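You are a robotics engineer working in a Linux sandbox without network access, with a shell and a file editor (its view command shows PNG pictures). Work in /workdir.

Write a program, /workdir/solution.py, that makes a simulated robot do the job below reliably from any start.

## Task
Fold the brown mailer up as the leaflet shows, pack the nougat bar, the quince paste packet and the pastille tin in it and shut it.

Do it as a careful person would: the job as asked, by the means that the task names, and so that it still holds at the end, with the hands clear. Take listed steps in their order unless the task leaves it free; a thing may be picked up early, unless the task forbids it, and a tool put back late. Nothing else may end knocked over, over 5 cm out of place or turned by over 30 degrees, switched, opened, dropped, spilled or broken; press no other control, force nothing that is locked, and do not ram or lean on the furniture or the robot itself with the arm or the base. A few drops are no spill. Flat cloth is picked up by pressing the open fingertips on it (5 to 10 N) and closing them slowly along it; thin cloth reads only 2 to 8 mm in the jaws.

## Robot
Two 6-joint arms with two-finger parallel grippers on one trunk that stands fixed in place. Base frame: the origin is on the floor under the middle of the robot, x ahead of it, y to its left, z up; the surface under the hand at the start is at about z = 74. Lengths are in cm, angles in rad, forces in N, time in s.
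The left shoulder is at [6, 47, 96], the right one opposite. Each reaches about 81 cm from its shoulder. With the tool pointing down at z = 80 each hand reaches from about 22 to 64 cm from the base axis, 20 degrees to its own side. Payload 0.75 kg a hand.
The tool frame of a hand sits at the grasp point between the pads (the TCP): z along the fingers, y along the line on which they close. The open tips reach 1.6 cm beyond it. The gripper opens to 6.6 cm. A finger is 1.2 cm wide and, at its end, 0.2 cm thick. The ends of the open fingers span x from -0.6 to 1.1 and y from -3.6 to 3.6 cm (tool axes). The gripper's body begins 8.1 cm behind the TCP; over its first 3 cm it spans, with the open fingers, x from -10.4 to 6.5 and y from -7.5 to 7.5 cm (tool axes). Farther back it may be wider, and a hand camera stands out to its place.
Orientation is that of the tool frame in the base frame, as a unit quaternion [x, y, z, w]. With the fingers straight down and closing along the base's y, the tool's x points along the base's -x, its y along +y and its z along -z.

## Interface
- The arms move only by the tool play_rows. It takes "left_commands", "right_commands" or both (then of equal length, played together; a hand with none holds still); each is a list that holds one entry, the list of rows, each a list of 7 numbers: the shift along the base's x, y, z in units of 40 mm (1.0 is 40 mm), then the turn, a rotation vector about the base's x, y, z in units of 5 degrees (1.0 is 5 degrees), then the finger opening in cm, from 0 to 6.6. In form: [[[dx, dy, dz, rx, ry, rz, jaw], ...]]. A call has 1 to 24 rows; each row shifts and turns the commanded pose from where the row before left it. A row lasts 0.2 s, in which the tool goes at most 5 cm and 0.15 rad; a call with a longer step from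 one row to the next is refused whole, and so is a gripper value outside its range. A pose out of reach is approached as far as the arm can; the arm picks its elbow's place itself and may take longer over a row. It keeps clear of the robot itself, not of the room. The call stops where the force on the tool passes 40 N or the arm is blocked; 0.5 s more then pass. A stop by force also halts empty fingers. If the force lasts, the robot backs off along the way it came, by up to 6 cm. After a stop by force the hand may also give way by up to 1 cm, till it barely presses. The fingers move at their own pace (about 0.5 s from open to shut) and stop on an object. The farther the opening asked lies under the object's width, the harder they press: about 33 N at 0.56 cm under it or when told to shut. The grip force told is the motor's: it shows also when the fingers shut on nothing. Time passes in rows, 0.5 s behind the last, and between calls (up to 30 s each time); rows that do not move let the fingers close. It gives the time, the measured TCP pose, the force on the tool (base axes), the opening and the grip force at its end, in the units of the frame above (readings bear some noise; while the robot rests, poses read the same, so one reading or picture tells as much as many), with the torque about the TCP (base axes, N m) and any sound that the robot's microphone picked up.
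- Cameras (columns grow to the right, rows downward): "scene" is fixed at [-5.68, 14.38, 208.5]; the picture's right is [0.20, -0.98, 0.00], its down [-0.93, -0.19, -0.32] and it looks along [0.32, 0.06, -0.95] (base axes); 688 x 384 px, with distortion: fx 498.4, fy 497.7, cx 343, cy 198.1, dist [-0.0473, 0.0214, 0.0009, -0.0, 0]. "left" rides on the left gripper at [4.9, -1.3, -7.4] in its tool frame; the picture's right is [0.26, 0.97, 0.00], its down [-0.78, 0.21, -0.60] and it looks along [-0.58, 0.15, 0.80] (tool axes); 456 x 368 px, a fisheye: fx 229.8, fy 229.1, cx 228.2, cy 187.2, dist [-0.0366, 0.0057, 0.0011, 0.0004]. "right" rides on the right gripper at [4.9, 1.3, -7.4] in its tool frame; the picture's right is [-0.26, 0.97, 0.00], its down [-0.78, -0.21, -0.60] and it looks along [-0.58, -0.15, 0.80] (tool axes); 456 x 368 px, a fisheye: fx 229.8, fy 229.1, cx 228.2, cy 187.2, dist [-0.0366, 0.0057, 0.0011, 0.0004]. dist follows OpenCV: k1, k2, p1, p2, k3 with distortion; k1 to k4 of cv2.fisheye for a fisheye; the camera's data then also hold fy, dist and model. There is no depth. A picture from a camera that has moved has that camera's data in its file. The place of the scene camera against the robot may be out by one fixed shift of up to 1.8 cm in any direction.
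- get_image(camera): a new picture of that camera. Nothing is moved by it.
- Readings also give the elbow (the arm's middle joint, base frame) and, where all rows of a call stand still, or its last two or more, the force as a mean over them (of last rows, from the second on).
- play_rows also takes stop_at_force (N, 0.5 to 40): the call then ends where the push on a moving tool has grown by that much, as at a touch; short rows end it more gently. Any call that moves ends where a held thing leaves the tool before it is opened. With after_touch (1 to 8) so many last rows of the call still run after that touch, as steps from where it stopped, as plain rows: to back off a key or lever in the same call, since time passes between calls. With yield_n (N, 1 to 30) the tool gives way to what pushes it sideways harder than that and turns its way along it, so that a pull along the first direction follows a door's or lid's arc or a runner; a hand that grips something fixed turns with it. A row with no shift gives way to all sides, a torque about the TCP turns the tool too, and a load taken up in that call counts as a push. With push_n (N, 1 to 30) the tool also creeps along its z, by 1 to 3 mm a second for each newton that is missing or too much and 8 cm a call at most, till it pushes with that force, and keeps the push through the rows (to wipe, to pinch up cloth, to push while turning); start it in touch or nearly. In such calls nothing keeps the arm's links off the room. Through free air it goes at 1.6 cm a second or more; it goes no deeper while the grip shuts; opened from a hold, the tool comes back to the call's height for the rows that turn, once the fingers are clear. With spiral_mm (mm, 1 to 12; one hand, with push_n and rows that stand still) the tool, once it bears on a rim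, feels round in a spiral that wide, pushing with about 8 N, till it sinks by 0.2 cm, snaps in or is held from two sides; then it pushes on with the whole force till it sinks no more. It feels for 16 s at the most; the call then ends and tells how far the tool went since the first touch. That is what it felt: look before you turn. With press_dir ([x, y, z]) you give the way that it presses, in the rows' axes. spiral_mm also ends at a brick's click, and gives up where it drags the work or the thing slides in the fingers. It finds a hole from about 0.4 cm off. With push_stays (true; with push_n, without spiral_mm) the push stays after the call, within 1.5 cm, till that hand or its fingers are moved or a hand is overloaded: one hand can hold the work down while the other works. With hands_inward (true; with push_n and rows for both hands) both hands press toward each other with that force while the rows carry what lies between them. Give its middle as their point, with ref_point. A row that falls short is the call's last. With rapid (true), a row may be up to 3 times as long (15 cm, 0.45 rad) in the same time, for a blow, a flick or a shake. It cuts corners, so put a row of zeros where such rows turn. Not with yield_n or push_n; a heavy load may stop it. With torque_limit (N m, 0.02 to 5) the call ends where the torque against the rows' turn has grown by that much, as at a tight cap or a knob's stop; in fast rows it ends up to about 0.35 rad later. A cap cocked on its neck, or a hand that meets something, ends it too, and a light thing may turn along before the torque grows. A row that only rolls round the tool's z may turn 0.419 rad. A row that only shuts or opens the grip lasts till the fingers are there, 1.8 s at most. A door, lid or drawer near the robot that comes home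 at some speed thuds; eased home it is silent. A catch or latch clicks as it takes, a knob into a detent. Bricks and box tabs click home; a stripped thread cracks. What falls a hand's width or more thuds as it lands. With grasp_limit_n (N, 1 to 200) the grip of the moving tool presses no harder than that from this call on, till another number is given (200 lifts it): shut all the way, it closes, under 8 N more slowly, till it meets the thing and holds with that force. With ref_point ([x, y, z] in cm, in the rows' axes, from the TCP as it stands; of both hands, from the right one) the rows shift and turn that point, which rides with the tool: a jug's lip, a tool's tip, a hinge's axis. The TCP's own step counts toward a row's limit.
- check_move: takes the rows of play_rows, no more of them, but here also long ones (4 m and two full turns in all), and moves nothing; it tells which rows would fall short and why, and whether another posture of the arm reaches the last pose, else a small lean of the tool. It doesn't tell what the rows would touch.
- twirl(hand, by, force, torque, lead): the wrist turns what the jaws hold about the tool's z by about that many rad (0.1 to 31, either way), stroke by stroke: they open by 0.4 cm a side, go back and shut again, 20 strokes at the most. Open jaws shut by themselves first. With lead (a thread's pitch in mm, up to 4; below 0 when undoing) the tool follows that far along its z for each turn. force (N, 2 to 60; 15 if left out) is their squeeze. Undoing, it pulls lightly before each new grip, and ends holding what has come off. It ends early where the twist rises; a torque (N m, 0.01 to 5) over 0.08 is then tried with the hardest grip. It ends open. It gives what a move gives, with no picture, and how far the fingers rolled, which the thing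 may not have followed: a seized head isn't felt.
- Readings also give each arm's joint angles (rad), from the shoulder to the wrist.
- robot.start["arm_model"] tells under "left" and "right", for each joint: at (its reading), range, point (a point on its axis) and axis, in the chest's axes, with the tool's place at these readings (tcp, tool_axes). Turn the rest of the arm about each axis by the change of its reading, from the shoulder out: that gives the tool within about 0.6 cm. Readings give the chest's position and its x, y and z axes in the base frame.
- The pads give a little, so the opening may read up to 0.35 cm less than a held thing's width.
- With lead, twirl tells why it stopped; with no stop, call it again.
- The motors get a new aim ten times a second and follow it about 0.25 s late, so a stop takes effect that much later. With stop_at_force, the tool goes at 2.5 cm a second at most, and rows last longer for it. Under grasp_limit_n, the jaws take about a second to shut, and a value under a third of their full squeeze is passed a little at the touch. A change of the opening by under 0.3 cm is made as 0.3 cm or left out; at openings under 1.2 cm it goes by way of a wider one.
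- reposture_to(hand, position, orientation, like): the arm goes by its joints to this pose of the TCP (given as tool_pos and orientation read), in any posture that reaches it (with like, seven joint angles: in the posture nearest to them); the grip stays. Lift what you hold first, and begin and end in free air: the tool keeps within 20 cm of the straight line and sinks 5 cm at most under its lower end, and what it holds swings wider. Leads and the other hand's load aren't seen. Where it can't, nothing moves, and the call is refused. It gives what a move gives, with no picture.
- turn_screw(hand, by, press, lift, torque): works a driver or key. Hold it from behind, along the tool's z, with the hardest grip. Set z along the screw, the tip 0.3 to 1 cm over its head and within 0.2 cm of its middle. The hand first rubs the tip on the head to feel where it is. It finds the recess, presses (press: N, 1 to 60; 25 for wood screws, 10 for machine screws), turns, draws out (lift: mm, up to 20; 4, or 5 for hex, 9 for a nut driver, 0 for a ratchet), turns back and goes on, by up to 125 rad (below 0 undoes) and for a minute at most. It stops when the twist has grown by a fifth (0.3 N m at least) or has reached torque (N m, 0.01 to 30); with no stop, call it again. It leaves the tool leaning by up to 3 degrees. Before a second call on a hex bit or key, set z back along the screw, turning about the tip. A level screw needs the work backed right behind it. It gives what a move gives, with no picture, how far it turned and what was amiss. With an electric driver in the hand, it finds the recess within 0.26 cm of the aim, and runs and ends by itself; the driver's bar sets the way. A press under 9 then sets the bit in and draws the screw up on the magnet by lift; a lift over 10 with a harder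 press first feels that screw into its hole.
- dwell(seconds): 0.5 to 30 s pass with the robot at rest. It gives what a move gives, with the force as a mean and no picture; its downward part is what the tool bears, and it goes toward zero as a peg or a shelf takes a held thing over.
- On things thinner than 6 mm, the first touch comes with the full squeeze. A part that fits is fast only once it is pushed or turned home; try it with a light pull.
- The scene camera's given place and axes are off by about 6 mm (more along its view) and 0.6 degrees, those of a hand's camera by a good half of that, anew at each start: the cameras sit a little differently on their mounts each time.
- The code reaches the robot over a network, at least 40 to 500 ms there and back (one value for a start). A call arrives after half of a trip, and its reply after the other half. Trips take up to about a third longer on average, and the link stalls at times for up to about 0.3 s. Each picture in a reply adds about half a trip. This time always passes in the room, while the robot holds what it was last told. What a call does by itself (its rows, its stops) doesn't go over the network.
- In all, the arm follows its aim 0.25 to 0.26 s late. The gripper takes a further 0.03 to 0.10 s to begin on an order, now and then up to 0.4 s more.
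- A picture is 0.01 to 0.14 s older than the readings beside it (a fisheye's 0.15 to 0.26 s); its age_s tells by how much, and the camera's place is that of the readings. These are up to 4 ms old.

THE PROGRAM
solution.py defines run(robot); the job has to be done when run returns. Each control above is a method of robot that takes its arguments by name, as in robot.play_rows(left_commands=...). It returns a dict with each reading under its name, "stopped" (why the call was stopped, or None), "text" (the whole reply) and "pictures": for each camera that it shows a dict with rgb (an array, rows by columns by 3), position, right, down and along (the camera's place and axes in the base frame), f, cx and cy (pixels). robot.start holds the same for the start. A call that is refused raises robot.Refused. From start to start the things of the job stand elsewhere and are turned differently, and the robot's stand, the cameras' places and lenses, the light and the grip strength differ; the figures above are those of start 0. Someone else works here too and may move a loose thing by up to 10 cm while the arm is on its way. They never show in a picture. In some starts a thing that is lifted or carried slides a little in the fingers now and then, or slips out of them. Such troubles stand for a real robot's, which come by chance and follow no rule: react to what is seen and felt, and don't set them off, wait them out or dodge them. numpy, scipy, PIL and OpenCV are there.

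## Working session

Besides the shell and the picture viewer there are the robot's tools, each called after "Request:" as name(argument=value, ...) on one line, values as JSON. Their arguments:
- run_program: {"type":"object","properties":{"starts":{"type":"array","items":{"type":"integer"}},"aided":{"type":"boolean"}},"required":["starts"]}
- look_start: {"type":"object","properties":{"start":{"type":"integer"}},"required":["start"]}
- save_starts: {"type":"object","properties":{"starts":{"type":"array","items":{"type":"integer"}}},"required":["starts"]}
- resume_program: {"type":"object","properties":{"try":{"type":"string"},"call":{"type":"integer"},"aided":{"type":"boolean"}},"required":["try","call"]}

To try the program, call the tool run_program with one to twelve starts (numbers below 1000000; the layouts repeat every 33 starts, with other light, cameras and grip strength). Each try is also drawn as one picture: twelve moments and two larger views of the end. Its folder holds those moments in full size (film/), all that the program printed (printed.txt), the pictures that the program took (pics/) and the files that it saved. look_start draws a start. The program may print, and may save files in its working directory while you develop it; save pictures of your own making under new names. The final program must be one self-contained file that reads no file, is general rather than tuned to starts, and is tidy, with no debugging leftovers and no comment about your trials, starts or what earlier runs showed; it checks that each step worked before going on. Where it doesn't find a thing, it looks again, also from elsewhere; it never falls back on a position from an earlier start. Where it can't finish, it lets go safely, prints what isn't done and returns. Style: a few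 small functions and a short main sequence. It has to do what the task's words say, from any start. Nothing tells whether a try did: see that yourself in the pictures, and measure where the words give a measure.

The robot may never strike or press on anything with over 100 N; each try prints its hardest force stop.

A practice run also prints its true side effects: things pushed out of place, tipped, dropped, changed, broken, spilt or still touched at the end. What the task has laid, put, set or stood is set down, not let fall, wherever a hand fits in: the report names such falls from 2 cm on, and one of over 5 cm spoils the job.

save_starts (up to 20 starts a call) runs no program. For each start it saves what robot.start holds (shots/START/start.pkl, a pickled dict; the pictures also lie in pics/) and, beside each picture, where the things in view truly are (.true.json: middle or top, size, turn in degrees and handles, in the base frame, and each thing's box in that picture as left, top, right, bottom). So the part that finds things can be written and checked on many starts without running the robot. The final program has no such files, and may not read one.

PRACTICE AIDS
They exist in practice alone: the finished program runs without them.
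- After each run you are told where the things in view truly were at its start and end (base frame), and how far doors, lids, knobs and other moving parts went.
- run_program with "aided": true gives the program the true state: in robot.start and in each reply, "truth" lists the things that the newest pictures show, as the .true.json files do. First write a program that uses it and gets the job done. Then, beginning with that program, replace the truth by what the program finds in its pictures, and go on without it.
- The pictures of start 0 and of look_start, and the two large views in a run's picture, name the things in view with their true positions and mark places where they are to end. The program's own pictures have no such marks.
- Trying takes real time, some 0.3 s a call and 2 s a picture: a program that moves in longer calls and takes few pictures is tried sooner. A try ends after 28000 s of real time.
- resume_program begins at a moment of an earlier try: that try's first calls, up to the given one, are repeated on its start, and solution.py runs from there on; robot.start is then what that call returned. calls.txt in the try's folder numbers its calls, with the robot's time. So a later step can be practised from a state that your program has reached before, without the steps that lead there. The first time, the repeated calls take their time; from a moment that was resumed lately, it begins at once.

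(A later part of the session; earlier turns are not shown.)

```bash
cd /workdir; cat chk.py; cat runs/053_start296/printed.txt; ls runs/053_start296; ls runs/053_start296/film
```

```text
import sys,glob,cv2,json,numpy as np
run=sys.argv[1]; A=[];B=[]
def crop(p,pt=(34,-1,78),half=13):
    j=json.load(open(p[:-4]+'.json')); j=j.get('camera',j) if isinstance(j.get('camera'),dict) else j
    d=np.array(pt)-j['position']; a,b,c=(d@np.array(j[k]) for k in('right','down','along')); u,v=j['cx']+j['f']*a/c,j['cy']+j['f']*b/c; s=150/(half*j['f']/c)
    return cv2.warpAffine(cv2.imread(p),np.array([[s,0,150-s*u],[0,s,150-s*v]]),(300,300),flags=cv2.INTER_CUBIC)
for d in sorted(glob.glob(f'runs/{run}_start*')):
    sc=sorted(glob.glob(d+'/pics/*_scene.png'),key=lambda p:int(p.split('/')[-1].split('_')[0]))
    ims=[crop(p) for p in sc[-9:]]
    def purple(im):
        h=cv2.cvtColor(im[70:230,70:230],cv2.COLOR_BGR2HSV); return ((h[...,0]>118)&(h[...,0]<148)&(h[...,1]>90)&(h[...,2]>30)).sum()
    k=max(range(len(ims)),key=lambda i:purple(ims[i]))
    a=np.uint8(255*(ims[k]/255)**.65); b=cv2.resize(cv2.imread(sc[-1]),None,fx=.66,fy=.66,interpolation=cv2.INTER_AREA)
    for im in (a,b): cv2.putText(im,d.split('start')[1],(4,18),0,.6,(0,255,255),2)
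    A.append(a);B.append(b)
grid=lambda L,n:np.vstack([np.hstack(L[i:i+n]) for i in range(0,len(L),n)])
cv2.imwrite('chk_a.png',grid(A,4)); cv2.imwrite('chk_b.png',grid(B,3))
the quince paste packet is not in the fingers
fold the flaps of the lid: a move was stopped: stopped in row 10 (right hand): the force on the tool passed its limit at 45 N (the readings are from after the stop); the commanded pose is now the measured one
fold the flaps of the lid: a move was stopped: stopped in row 10 (right hand): the force on the tool passed its limit at 53 N (the readings are from after the stop); the commanded pose is now the measured one
fold the flaps of the lid: a move was stopped: stopped in row 12 (right hand): the force on the tool passed its limit at 48 N (the readings are from after the stop); the commanded pose is now the measured one
could not fold the flaps of the lid. Not done: the flaps of the lid, shutting the lid.
calls.txt
film
film.png
pics
printed.txt
solution.py
00_0s.png
01_72s.png
02_159s.png
03_312s.png
04_441s.png
05_548s.png
06_713s.png
07_770s.png
08_788s.png
09_885s.png
10_953s.png
11_993s.png
```

```bash
cd /workdir; python chk.py 053; sed -n 1,520p solution.py
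```

```text
"""Fold the brown mailer, pack the three goods in it and shut it.

The mailer is a model of hinged panels that is fitted to the pictures after each step; a step that fell short is repeated.
Lengths are in cm and the creases' angles in degrees. In the mailer's frame u points to its right, v to its lid and z up.
"""
import re
from collections import namedtuple
from contextlib import suppress
from itertools import zip_longest

import numpy as np
import cv2
from scipy.optimize import least_squares
from scipy.spatial.transform import Rotation as Rot

X, Y, Z = np.eye(3)
HANDS = ('left', 'right')
JOINTS = [0, 1, 3, 4, 5, 6]                 # the readings list one joint that is fixed
TIP = np.array([0.4, 0.0, 1.55])            # middle of the fingers' ends, in tool axes
SLACK = np.array([0.003, 0.016, 0.008, 0.002, 0.005, 0.002])   # lag of each joint by friction, rad
STIFF = np.array([350, 265, 227, 60, 60, 30]) * 100            # of each joint, N cm per rad
BULK = np.array([(-0.8, 7.5, -9.7), (-0.8, -7.5, -9.7), (-10.8, 0, -9.7), (6.1, 0, -9.7)])   # the gripper's body, from TIP


class Failed(Exception):
    pass


def unit(v):
    return np.asarray(v, float) / np.linalg.norm(v)


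def turn(axis, deg):
    return cv2.Rodrigues(unit(axis) * np.radians(deg))[0]


def frame(z, y):
    z = unit(z)
    y = unit(y - z * np.dot(y, z))
    return np.column_stack([np.cross(y, z), y, z])


def rotvec(R):
    return Rot.from_matrix(R).as_rotvec()


class Arm:
    """Kinematics of one arm, and what it was last told."""

    def __init__(self, start, hand):
        model, chest = start['arm_model'][hand], np.array(start['chest position'])
        self.q0 = np.array(model['at'])[JOINTS]
        self.range = np.array(model['range'])[JOINTS]
        self.points = np.array(model['point'])[JOINTS] + chest
        self.axes = np.array([unit(model['axis'][j]) for j in JOINTS])
        self.cross = [np.cross(np.eye(3), a) for a in self.axes]
        self.R0 = Rot.from_matrix(np.array(model['tool_axes']).T).as_matrix()
        self.tip0 = np.array(model['tcp']) + chest + self.R0 @ TIP
        self.hand = hand
        self.zero = np.zeros(6)             # true joint angles less their readings
        self.caution = 0                    # cm more to keep off the stand, once the arm has been stopped there
        self.read(start)
        self.forget()

    def read(self, reply):
        R = Rot.from_quat(reply[self.hand + '_orientation']).as_matrix()
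        q = np.array(reply[self.hand + '_joint angles'])[JOINTS]
        self.q = self.ik(reply[self.hand + '_tool_pos'] + R @ TIP, R, q)[0] if abs(q[4]) > 0.3 else q
        self.opening = reply[self.hand + '_opening']
        self.force = np.array(reply[self.hand + '_force'])

    def fk(self, q):
        R, t, points, axes = np.eye(3), np.zeros(3), [], []
        for a, K, p, d in zip(self.axes, self.cross, self.points, q - self.q0):
            points.append(R @ p + t)
            axes.append(R @ a)
            step = np.eye(3) + np.sin(d) * K + (1 - np.cos(d)) * K @ K
            t, R = t + R @ (p - step @ p), R @ step
        tip, axes = R @ self.tip0 + t, np.array(axes)
        return tip, R @ self.R0, np.vstack([np.cross(axes, tip - np.array(points)).T, axes.T])

    def ik(self, tip, R, q):
        for _ in range(60):
            p, S, J = self.fk(q)
            miss = np.r_[tip - p, 20 * rotvec(R @ S.T)]
            if np.abs(miss).max() < 2e-3:
                break
            J[3:] *= 20
            d = np.linalg.solve(J.T @ J + 0.05 * np.eye(6), J.T @ miss)
            q = q + d * min(1, 0.3 / np.abs(d).max())
        return q, np.abs(miss).max()

    def posture(self, tip, R):
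        """Joint angles for a pose, with the wrist bent the usual way; None if it is out of reach."""
        for roll, spin in ((0, 0), (0, 2), (0, -2), (1.5, -1), (-1.5, 1)):
            q, miss = self.ik(tip, R, np.array([0.8 if self.hand == 'right' else -0.8, 0.5, 1.3, roll, 1.2, spin]))
            if q[4] < 0:
                q = q * [1, 1, 1, 1, -1, 1] + [0, 0, 0, np.pi, 0, np.pi]
            q = (q + np.pi) % (2 * np.pi) - np.pi
            if miss < 0.1 and self.allows(q, 0.03):
                return q
        return None

    def fits(self, tip, R):
        """Whether a pose is within reach, off the wrist's dead point and clear of the robot's stand."""
        if any(x - self.caution < (20 if abs(y) > 33 else 17.5 if z < 85 else 14.5) for x, y, z in tip + BULK @ R.T):
            return False
        q = self.posture(tip, R)
        return q is not None and q[4] > 0.25 and self.allows(q, 0.07)

    def allows(self, q, margin=0):
        return np.all(q - self.zero > self.range[:, 0] + margin) and np.all(q - self.zero < self.range[:, 1] - margin)

    def pose(self):
        return self.fk(self.q + self.zero)[:2]

    def forget(self):
        """Take the command to lie where the arm is, as it does at the start and after a stop."""
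        self.told = self.goal = self.turned = self.q    # the command, the same less friction, and where it last turned
        self.way = np.zeros(6)
        self.aim = (*self.pose(), min(6.6, self.opening), np.zeros(3))

    def settle(self):
        """In free air the readings tell where the command lies."""
        sliding = np.abs(self.goal - self.turned) > 0.01
        self.told = self.q + np.where(sliding, SLACK * self.way, np.clip(self.told - self.q, -SLACK, SLACK))
        self.goal = self.q

    def solve(self, poses):
        """Joint readings for these true poses, plus what the soft joints give under each push."""
        q, goals = self.q + self.zero, []
        for tip, R, _, push in poses:
            q, miss = self.ik(tip, R, q)
            if miss > 0.3 or not self.allows(q):
                raise Failed(f'the {self.hand} hand cannot reach {np.round(tip)}')
            goals.append(q - self.zero + push @ self.fk(q)[2][:3] / STIFF)
        return goals

    def rows(self, goals, poses):
        """Rows that lead the rubbing joints through these goals."""
        rows, (p0, R0, _) = [], self.fk(self.told)
        for goal, pose in zip(goals, poses):
            change = goal - self.goal
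            moved = (np.abs(change) > 0.003) | (change * self.way > 0)
            self.turned = np.where(moved & (change * self.way <= 0), self.goal, self.turned)
            self.way, self.goal = np.where(moved, np.sign(change), self.way), np.where(moved, goal, self.goal)
            self.told, self.aim = goal + SLACK * self.way, pose
            p, R, _ = self.fk(self.told)
            shift, spin = (p - R @ TIP) - (p0 - R0 @ TIP), rotvec(R @ R0.T)
            cut = min(1, 4.9 / (np.linalg.norm(shift) + 1e-9), 0.148 / (np.linalg.norm(spin) + 1e-9))
            rows.append([float(v) for v in (*shift * cut / 4, *np.degrees(spin) * cut / 5, np.clip(pose[2], 0, 6.6))])
            R1 = Rot.from_rotvec(spin * cut).as_matrix() @ R0
            p0, R0 = p0 - R0 @ TIP + shift * cut + R1 @ TIP, R1
        self.told = self.ik(p0, R0, self.told)[0]
        return rows


def spread(paths, step, angle):
    """Cut the hands' paths into common steps."""
    n = max(map(len, paths.values()))
    paths = {h: p + [p[-1]] * (n - len(p)) for h, p in paths.items()}
    out = {h: [] for h in paths}
    for k in range(1, n):
        legs = {h: (p[k - 1], p[k], rotvec(p[k][1] @ p[k - 1][1].T)) for h, p in paths.items()}
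        size = max(max(np.linalg.norm(b[0] - a[0]) / step, np.linalg.norm(w) / angle, np.linalg.norm(b[3] - a[3]) / 6)
                   for a, b, w in legs.values())
        for t in np.linspace(0, 1, 1 + max(1, int(size + 0.999)))[1:]:
            for h, (a, b, w) in legs.items():
                tip, jaw, push = (a[i] + (b[i] - a[i]) * t for i in (0, 2, 3))
                out[h].append((tip, Rot.from_rotvec(w * t).as_matrix() @ a[1], jaw, push))
    return out


class Body:
    """Both arms, moved by the true poses of their fingertips."""

    def __init__(self, robot):
        self.robot = robot
        self.arm = {h: Arm(robot.start, h) for h in HANDS}
        self.heard = ''

    def note(self, reply):
        for hand, arm in self.arm.items():
            arm.read(reply)
            if re.search(hand + " hand out of reach.*robot's body", reply['text']):
                arm.caution = min(3, arm.caution + 1)
        self.heard += reply['text']

    def move(self, paths, step=2.5, angle=0.11, rest=0, free=False, may_stop=False, **options):
        """Take each hand through its waypoints (tip, R, jaw, push); None or a missing item stays as it was."""
        full = {h: [self.arm[h].aim] for h in paths}
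        for h, path in paths.items():
            for point in path:
                full[h].append(tuple(a if b is None else b for a, b in zip_longest(full[h][-1], point)))
        poses = {h: p + p[-1:] * rest for h, p in spread(full, step, angle).items()}
        goals = {h: self.arm[h].solve(p) for h, p in poses.items()}
        k = 0
        while k < len(next(iter(poses.values()))):
            rows = {h + '_commands': [self.arm[h].rows(goals[h][k:k + 24], poses[h][k:k + 24])] for h in paths}
            reply = self.robot.play_rows(**rows, **options)
            self.note(reply)
            stop = reply['stopped'] or 'out of reach' * ('out of reach' in reply['text'])
            if stop:
                self.regain(paths, HANDS if reply['stopped'] else paths)
            if slip := re.search(r'row (\d+).*left the tool', stop):    # card may slide in the fingers: go on
                k += int(slip[1])
            elif not stop:
                k += 24
            elif may_stop:
                return
            else:
                raise Failed(f'a move was stopped: {stop}')
        for h in paths if free else ():
            self.arm[h].settle()

    def regain(self, moving, cancelled):
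        """A stop cancels the commands of both hands: give an idle hand its push back."""
        pushes = {h: [self.arm[h].aim] for h in cancelled if h not in moving and self.arm[h].aim[3].any()}
        for hand in cancelled:
            self.arm[hand].forget()
        if pushes:
            self.move(pushes, may_stop=True)

    def grip(self, hand, jaw, **options):
        """Move the fingers alone. With the wrist bent under a load the robot reports a stop, which does no harm."""
        self.move({hand: [(None, None, jaw)]}, may_stop=True, **options)
        self.arm[hand].aim = (*self.arm[hand].aim[:2], jaw, self.arm[hand].aim[3])

    def travel(self, paths, **options):
        """A quick move through free air."""
        self.move({h: self.swing(h, *path[0][:3]) + path[1:] for h, path in paths.items()},
                  step=4, angle=0.14, rest=1, free=True, **options)

    def swing(self, hand, tip, R, jaw):
        """Waypoints to a pose by way of the joints, so that the wrist turns the way it can."""
        arm = self.arm[hand]
        q0, q1 = arm.q + arm.zero, arm.posture(tip, R)
        if q1 is None:
            raise Failed(f'the {hand} hand cannot reach {np.round(tip)}')
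        path = []
        for t in np.linspace(0, 1, int(np.abs(q1 - q0).max() / 0.1) + 2)[1:]:
            p, S, _ = arm.fk(q0 + t * (q1 - q0))
            path.append((np.r_[p[:2], max(p[2], arm.aim[0][2] * (1 - t) + tip[2] * t)], S, jaw))
        return path


# ---- Seeing the mailer and the goods ----

TABLE = 74.0
CARD = 0.27
THICK = 1.6                                 # of all three goods
GOODS = {                                   # length, width, range of hue, least saturation
    'pastille tin': (7.2, 4.8, (240, 290), 0.22),
    'quince paste packet': (8.5, 4.5, (5, 29), 0.36),
    'nougat bar': (11, 3.6, (40, 66), 0.45)}
CELL = 0.2
GRID = np.stack(np.meshgrid(np.arange(6, 86, CELL), np.arange(-64, 72, CELL), [0.0]), -1)[:, :, 0]


def panels():
    """The blank's panels as (parent, outline), in cm with u to the right and v toward the lid.

    Outlines run anticlockwise and begin with their crease."""
    found = {
        'base': (None, [(-9.33, -5.65), (9.33, -5.65), (9.33, 5.65), (-9.33, 5.65)]),
        'front': ('base', [(9, -5.65), (-9, -5.65), (-9, -12.1), (9, -12.1)]),
        'back': ('base', [(-9, 5.65), (9, 5.65), (9, 12.14), (-9, 12.14)]),
        'lid': ('back', [(-8.25, 12.14), (8.25, 12.14), (8.25, 23.1), (-8.25, 23.1)]),
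        'tuck': ('lid', [(-7.85, 23.1), (7.85, 23.1), (7.75, 27.6), (7.1, 28.7), (5.9, 29.15), (-5.9, 29.15),
                         (-7.1, 28.7), (-7.75, 27.6)])}
    ear = [(9, 12.0), (9, 6.0), (14.35, 6.05), (14.35, 10.35), (12.2, 11.7)]
    half = {
        'outer': ('base', [(9.33, 5.8), (9.33, -5.8), (15.84, -5.8), (15.84, 5.8)]),
        'top': ('outer', [(15.84, 5.45), (15.84, -5.45), (16.5, -5.45), (16.5, 5.45)]),
        'inner': ('top', [(16.5, 5.4), (16.5, -5.4), (22.92, -5.1), (22.92, 5.1)]),
        'front ear': ('front', [(u, -v) for u, v in ear[1::-1] + ear[:1:-1]]),
        'back ear': ('back', ear),
        'wing': ('lid', [(8.25, 22.65), (8.25, 12.55), (9.5, 12.7), (10.6, 13.3), (11.9, 14.3), (13, 15.7),
                         (13.9, 17.1), (13.9, 20.6)])}
    for name, (parent, outline) in half.items():
        mirrored = [(-u, v) for u, v in outline[1::-1] + outline[:1:-1]]
        for side, points in (('right ', outline), ('left ', mirrored)):
            found[side + name] = (side + parent if parent in half else parent, points)
    return {name: (parent, np.array(points, float)) for name, (parent, points) in found.items()}


PANELS = panels()
CREASES = list(PANELS)[1:]


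def rim(outline, gap=0.5):
    """Points along an outline, with the outward normal at each."""
    points, normals = [], []
    for a, b in zip(outline, np.roll(outline, -1, 0)):
        n = max(1, int(np.linalg.norm(b - a) / gap))
        t = unit(b - a)
        points += [(*(a + (b - a) * (k + 0.5) / n), 0) for k in range(n)]
        normals += [(t[1], -t[0], 0)] * n
    return np.array(points), np.array(normals)


RIMS = {name: rim(outline) for name, (_, outline) in PANELS.items()}
CUTS = {name: points[normals @ normals[0] < 0.9] + Z * CARD / 2 for name, (points, normals) in RIMS.items()}
BORDERS = {name: np.vstack([np.linspace((*a, CARD / 2), (*b, CARD / 2), 1 + int(np.linalg.norm(b - a) / 4), False)
                            for a, b in zip(outline, np.roll(outline, -1, 0))]) for name, (_, outline) in PANELS.items()}


def fold(x):
    """Where each panel lies, as (R, t) for points of the flat blank, given the pose and the creases in x."""
    u, v, z, yaw = x['pose']
    place = {'base': (turn(Z, yaw), np.array([u, v, z]))}
    for name in CREASES:
        parent, outline = PANELS[name]
        R, t = place[parent]
        hinge, bend = np.array([*outline[0], CARD / 2]), turn([*(outline[1] - outline[0]), 0], x[name])
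        place[name] = R @ bend, t + R @ (hinge - bend @ hinge)
    return place


def cast(place, eye, points):
    """The first panel on the way from the eye to each point: how far (1 is at the point), and its normal."""
    near, normal = np.full(len(points), np.inf), np.zeros((len(points), 3))
    for name, (R, t) in place.items():
        outline = PANELS[name][1]
        origin, rays = (eye - t) @ R, (points - eye) @ R
        far = (CARD / 2 - origin[2]) / (rays[:, 2] + 1e-12)
        hits = origin[:2] + rays[:, :2] * far[:, None]
        edges = np.roll(outline, -1, 0) - outline
        inward = np.c_[-edges[:, 1], edges[:, 0]] / np.linalg.norm(edges, axis=1)[:, None]
        first = np.all(hits @ inward.T > (outline * inward).sum(1) - 0.12, axis=1) & (far > 0) & (far < near)
        near[first], normal[first] = far[first], R[:, 2]
    return near, normal


def grey(picture):
    """The colour that grey things have in this camera."""
    pixels = np.asarray(picture['rgb'], np.float32)[::3, ::3].reshape(-1, 3)
    pixels = pixels[(pixels.min(1) > 45) & (pixels.max(1) < 250)]
    tints, tint = np.log(pixels / pixels[:, 1:2]), np.zeros(3, np.float32)
    for width in (0.25, 0.15, 0.1, 0.06, 0.06):
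        tint = np.median(tints[np.abs(tints - tint).max(1) < width], 0)
    return np.exp(tint)


class View:
    """One picture, with the readings that place its camera."""

    def __init__(self, name, picture, arm=None, tint=1):
        self.name, self.data, self.arm = name, picture, arm
        self.at = np.array(picture['position'], float)
        self.axes = np.array([picture[k] for k in ('right', 'down', 'along')], float).T
        self.rgb = cv2.GaussianBlur(np.asarray(picture['rgb'], np.float32) / tint, (0, 0), 0.7)
        self.light = self.rgb.mean(-1)
        red, _, blue = np.moveaxis(np.asarray(picture['rgb']), -1, 0)
        self.glare = red > 245              # card that is overexposed gets its colour back
        washed = self.glare & (blue < 240) & (self.rgb[..., 2] > 165) & (self.rgb[..., 0] - self.rgb[..., 2] > 20)
        self.rgb[washed] = self.light[washed, None] * (1.19, 1.02, 0.79)
        self.warm = (self.rgb[..., 0] - self.rgb[..., 2]) / (self.rgb.sum(-1) + 15)
        if arm:
            self.q, self.opening = arm.q, arm.opening
            tip, R, _ = arm.fk(arm.q)
            self.at, self.axes = (self.at - tip) @ R, R.T @ self.axes

    def camera(self, x):
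        """The camera's place and axes in the base frame."""
        if not self.arm:
            return self.at + x['scene'][:3], Rot.from_rotvec(x['scene'][3:]).as_matrix() @ self.axes
        tip, R, _ = self.arm.fk(self.q + x[self.name + ' joints'])
        return tip + R @ (self.at + x[self.name + ' mount']), R @ self.axes

    def project(self, camera, points):
        a, b, depth = np.moveaxis((points - camera[0]) @ camera[1], -1, 0)
        k = self.data['dist']
        if self.data['model'] == 'fisheye':
            r = np.hypot(a, b) + 1e-9
            t = np.arctan2(r, depth)
            scale = t * np.polyval([k[3], k[2], k[1], k[0], 1], t * t) / r
            a, b = a * scale, b * scale
        else:
            a, b = a / depth, b / depth
            r2 = a * a + b * b
            scale = np.polyval([k[4], k[1], k[0], 1], r2)
            a, b = (a * scale + 2 * k[2] * a * b + k[3] * (r2 + 2 * a * a),
                    b * scale + 2 * k[3] * a * b + k[2] * (r2 + 2 * b * b))
        return np.stack([a * self.data['f'] + self.data['cx'], b * self.data['fy'] + self.data['cy']], -1)

    def overhead(self, x, z):
        """Hue, saturation and value of the level z, on the cells of GRID; black where it is out of sight."""
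        camera, points = self.camera(x), GRID + z * Z
        pixels = self.project(camera, points).astype(np.float32)
        sight = points - camera[0]
        pixels[sight @ camera[1][:, 2] < 0.5 * np.linalg.norm(sight, axis=-1)] = -9
        return cv2.cvtColor(cv2.remap(self.rgb / 255, pixels, None, cv2.INTER_LINEAR), cv2.COLOR_RGB2HSV)

    def across(self, camera, points, along, outward):
        """The pixels of points on an edge, and the edge's outward normal in the picture."""
        pixels = self.project(camera, points)
        t = self.project(camera, points + 0.05 * along) - pixels
        normal = t[:, ::-1] * [1, -1] / (np.linalg.norm(t, axis=1)[:, None] + 1e-9)
        out = ((self.project(camera, points + 0.05 * outward) - pixels) * normal).sum(1)
        return pixels, normal * np.where(out < 0, -1, 1)[:, None]

    def profiles(self, image, pixels, normal, reach):
        """The image just inside and just outside of each place up to `reach` pixels across an edge."""
        steps = np.arange(-reach - 1.5, reach + 1.6, 0.5)
        grid = (pixels[:, None] + normal[:, None] * steps[:, None]).astype(np.float32)
        values = cv2.remap(image, grid[..., 0], grid[..., 1], cv2.INTER_LINEAR)
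        return steps[3:-3], values[:, :-6], values[:, 6:]


def find_good(view, x, name):
    """A good's middle, its turn, and by how much its outline is off the true size; None if it doesn't show."""
    length, width, hues, least = GOODS[name]
    masks = [cv2.morphologyEx(cv2.inRange(view.overhead(x, z), (hues[0], least, 0.12), (hues[1], 1, 2)),
                              cv2.MORPH_CLOSE, np.ones((5, 5))) for z in (TABLE, TABLE + THICK)]
    mask = cv2.morphologyEx(masks[0] & masks[1], cv2.MORPH_OPEN, np.ones((4, 4)))
    found = []
    for outline in cv2.findContours(mask, cv2.RETR_EXTERNAL, cv2.CHAIN_APPROX_SIMPLE)[0]:
        middle, size, yaw = cv2.minAreaRect(outline)
        off = CELL * (np.sort(size) + 1) - (width, length)
        if cv2.contourArea(outline) * CELL ** 2 > 0.25 * length * width and off.max() < 2.5:
            found.append((GRID[0, 0] + CELL * np.array([*middle, 0]), yaw + 90 * (size[1] > size[0]), np.abs(off).max()))
    return min(found, key=lambda f: f[2], default=None)


def brown(view, x):
    """A vote for each cell of GRID: 1 where the view shows card, -1 where it shows something else that is bright."""
    hue, saturation, value = np.moveaxis(view.overhead(x, TABLE), -1, 0)
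    return (value > 0.22) * np.where((abs(hue - 34) < 7) & (abs(saturation - 0.36) < 0.15), 1, -1.0 * (value > 0.33))


def leaflet_side(views, x):
    """The side on which the leaflet stands, told by its drawings of brown card."""
    far = (GRID[..., 0] > 56) & (np.linalg.norm(GRID[..., :2] - x['pose'][:2], axis=-1) > 32)
    drawn = np.zeros(far.shape, np.uint8)
    for view in views:
        drawn |= cv2.morphologyEx(np.uint8(far & (brown(view, x) > 0)), cv2.MORPH_OPEN, np.ones((5, 5)))
        if drawn.sum() * CELL ** 2 > 40:
            return 'left' if np.median(GRID[drawn > 0, 1]) > 5 else 'right'
    raise Failed('the leaflet is not to be seen')


def find_blank(views, x):
    """The pose at which the flat blank covers the most brown and the least bare table."""
    votes = sum(brown(view, x) for view in views)
    votes, cell, best = cv2.resize(np.float32(votes), None, fx=0.25, fy=0.25, interpolation=cv2.INTER_AREA), 4 * CELL, []
    for yaw in range(-180, 180, 4):
        stamp = np.zeros((81, 81), np.float32)
        for _, outline in PANELS.values():
            cv2.fillConvexPoly(stamp, np.int32(np.round(outline @ turn(Z, yaw)[:2, :2].T / cell + 40)), 1)
        _, score, _, cells = cv2.minMaxLoc(cv2.filter2D(votes, -1, stamp, borderType=cv2.BORDER_CONSTANT))
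        best.append((score, *(GRID[0, 0, :2] + cell * (np.array(cells) + 0.375)), TABLE, yaw))
    return np.array(max(best)[1:])


def finger_edges(opening):
    """Points on the outline of the two fingers' ends from TIP, the way along it and the way out of it."""
    found = []
    for s in (-1, 1):
        near, far = (np.array([x, s * (opening / 2 - 0.07), 1.35]) - TIP for x in (0.98, -0.04))
        for p, along, out, span in ((far, near - far, (0, -s, 1), np.linspace(0.2, 0.8, 7)),
                                    (near, (0.18, s * 0.5, -1), (1, s, 0), np.linspace(0.3, 3, 9)),
                                    (far, (-0.35, s * 0.09, -1), (-1, -s, 0), np.linspace(0.3, 3, 9))):
            found += [(p + np.array(along) * t, along, out) for t in span]
    return np.array(found, float).transpose(1, 0, 2)


def camera_mount(views):
    """How far a hand's camera sits off its stated place, from where the open fingers show."""
    shift = np.zeros(3)
    for reach in (24, 16, 10, 5, 3):
        found = []
        for view in views:
            points, along, out = finger_edges(view.opening)
            pixels, normal = view.across((view.at + shift, view.axes), points, along, out)
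            steps, inside, outside = view.profiles(view.light, pixels, normal, reach)
            step = (outside - inside) / (outside + inside + 60)
            good = step.max(1) > 0.05
            found.append((view, points[good], (pixels + normal * steps[step.argmax(1), None])[good], normal[good]))

        def misses(s):
            return np.concatenate([((v.project((v.at + s, v.axes), p) - seen) * n).sum(1) for v, p, seen, n in found] + [s])
        shift = least_squares(misses, shift, loss='cauchy', f_scale=max(0.6, reach / 5)).x
    return shift


def card_edges(view, x, reach, names=PANELS):
    """Match the panels' edges that should show with steps of colour or shade in the picture.

    Gives for each edge point its panel, its place on the blank, the matched pixel, the normal there and a weight."""
    place, camera = fold(x), view.camera(x)
    which = np.concatenate([[list(PANELS).index(n)] * len(RIMS[n][0]) for n in names])
    flat, out = (np.vstack([RIMS[n][k] for n in names]) for k in (0, 1))
    R, t = (np.array([place[n][k] for n in PANELS])[which] for k in (0, 1))
    out, face = np.einsum('nij,nj->ni', R, out), R[:, :, 2]
    sight = np.einsum('nij,nj->ni', R, flat) + t - camera[0]
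    flat[:, 2] = CARD * (((sight * out).sum(1) > 0) == ((sight * face).sum(1) < 0))
    points = np.einsum('nij,nj->ni', R, flat) + t
    along, distance = np.cross(face, out), np.linalg.norm(sight, axis=1)
    aside = np.cross(sight, along)
    aside *= (np.sign((aside * out).sum(1)) / np.linalg.norm(aside, axis=1))[:, None]
    pixels, normal = view.across(camera, points, along, aside)
    behind, other = cast(place, camera[0], points + aside * 0.4)
    hidden = (1 - cast(place, camera[0], points + aside * 0.2)[0]) * distance > 0.8
    free, stepped = np.isinf(behind), np.abs((other * face).sum(1)) < 0.87
    steps, inside, outside = view.profiles(view.warm, pixels, normal, reach)
    _, lit, beyond = view.profiles(view.light, pixels, normal, reach)
    card = (inside > 0.07) & (inside < 0.33) & (lit > 25)
    colour = (inside - outside) / 0.05 * (outside < 0.11) * (beyond > 0.62 * lit)
    shade = np.abs(lit - beyond) / (lit + beyond + 10) / 0.04 * (outside > 0.07) * (outside < 0.33)
    score = np.where(free[:, None], colour, shade) * card
    best = (np.minimum(score, 4 + 0.1 * score) * (1 - 0.3 * (steps / reach) ** 2)).argmax(1)
    shown = ~hidden & (free | stepped) & (view.profiles(view.light, pixels, normal, 0)[1][:, 0] > 12)
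    weight = (score[np.arange(len(best)), best] > 1) * np.where(free, 1, 0.4)
    return [a[shown] for a in (which, flat, pixels + normal * steps[best, None], normal, weight)]


def fit(views, x, spread, reaches=(14, 8, 4, 2.5)):
    """Adjust the entries of x that `spread` names, with their uncertainties, till the model lies on the pictures.
```

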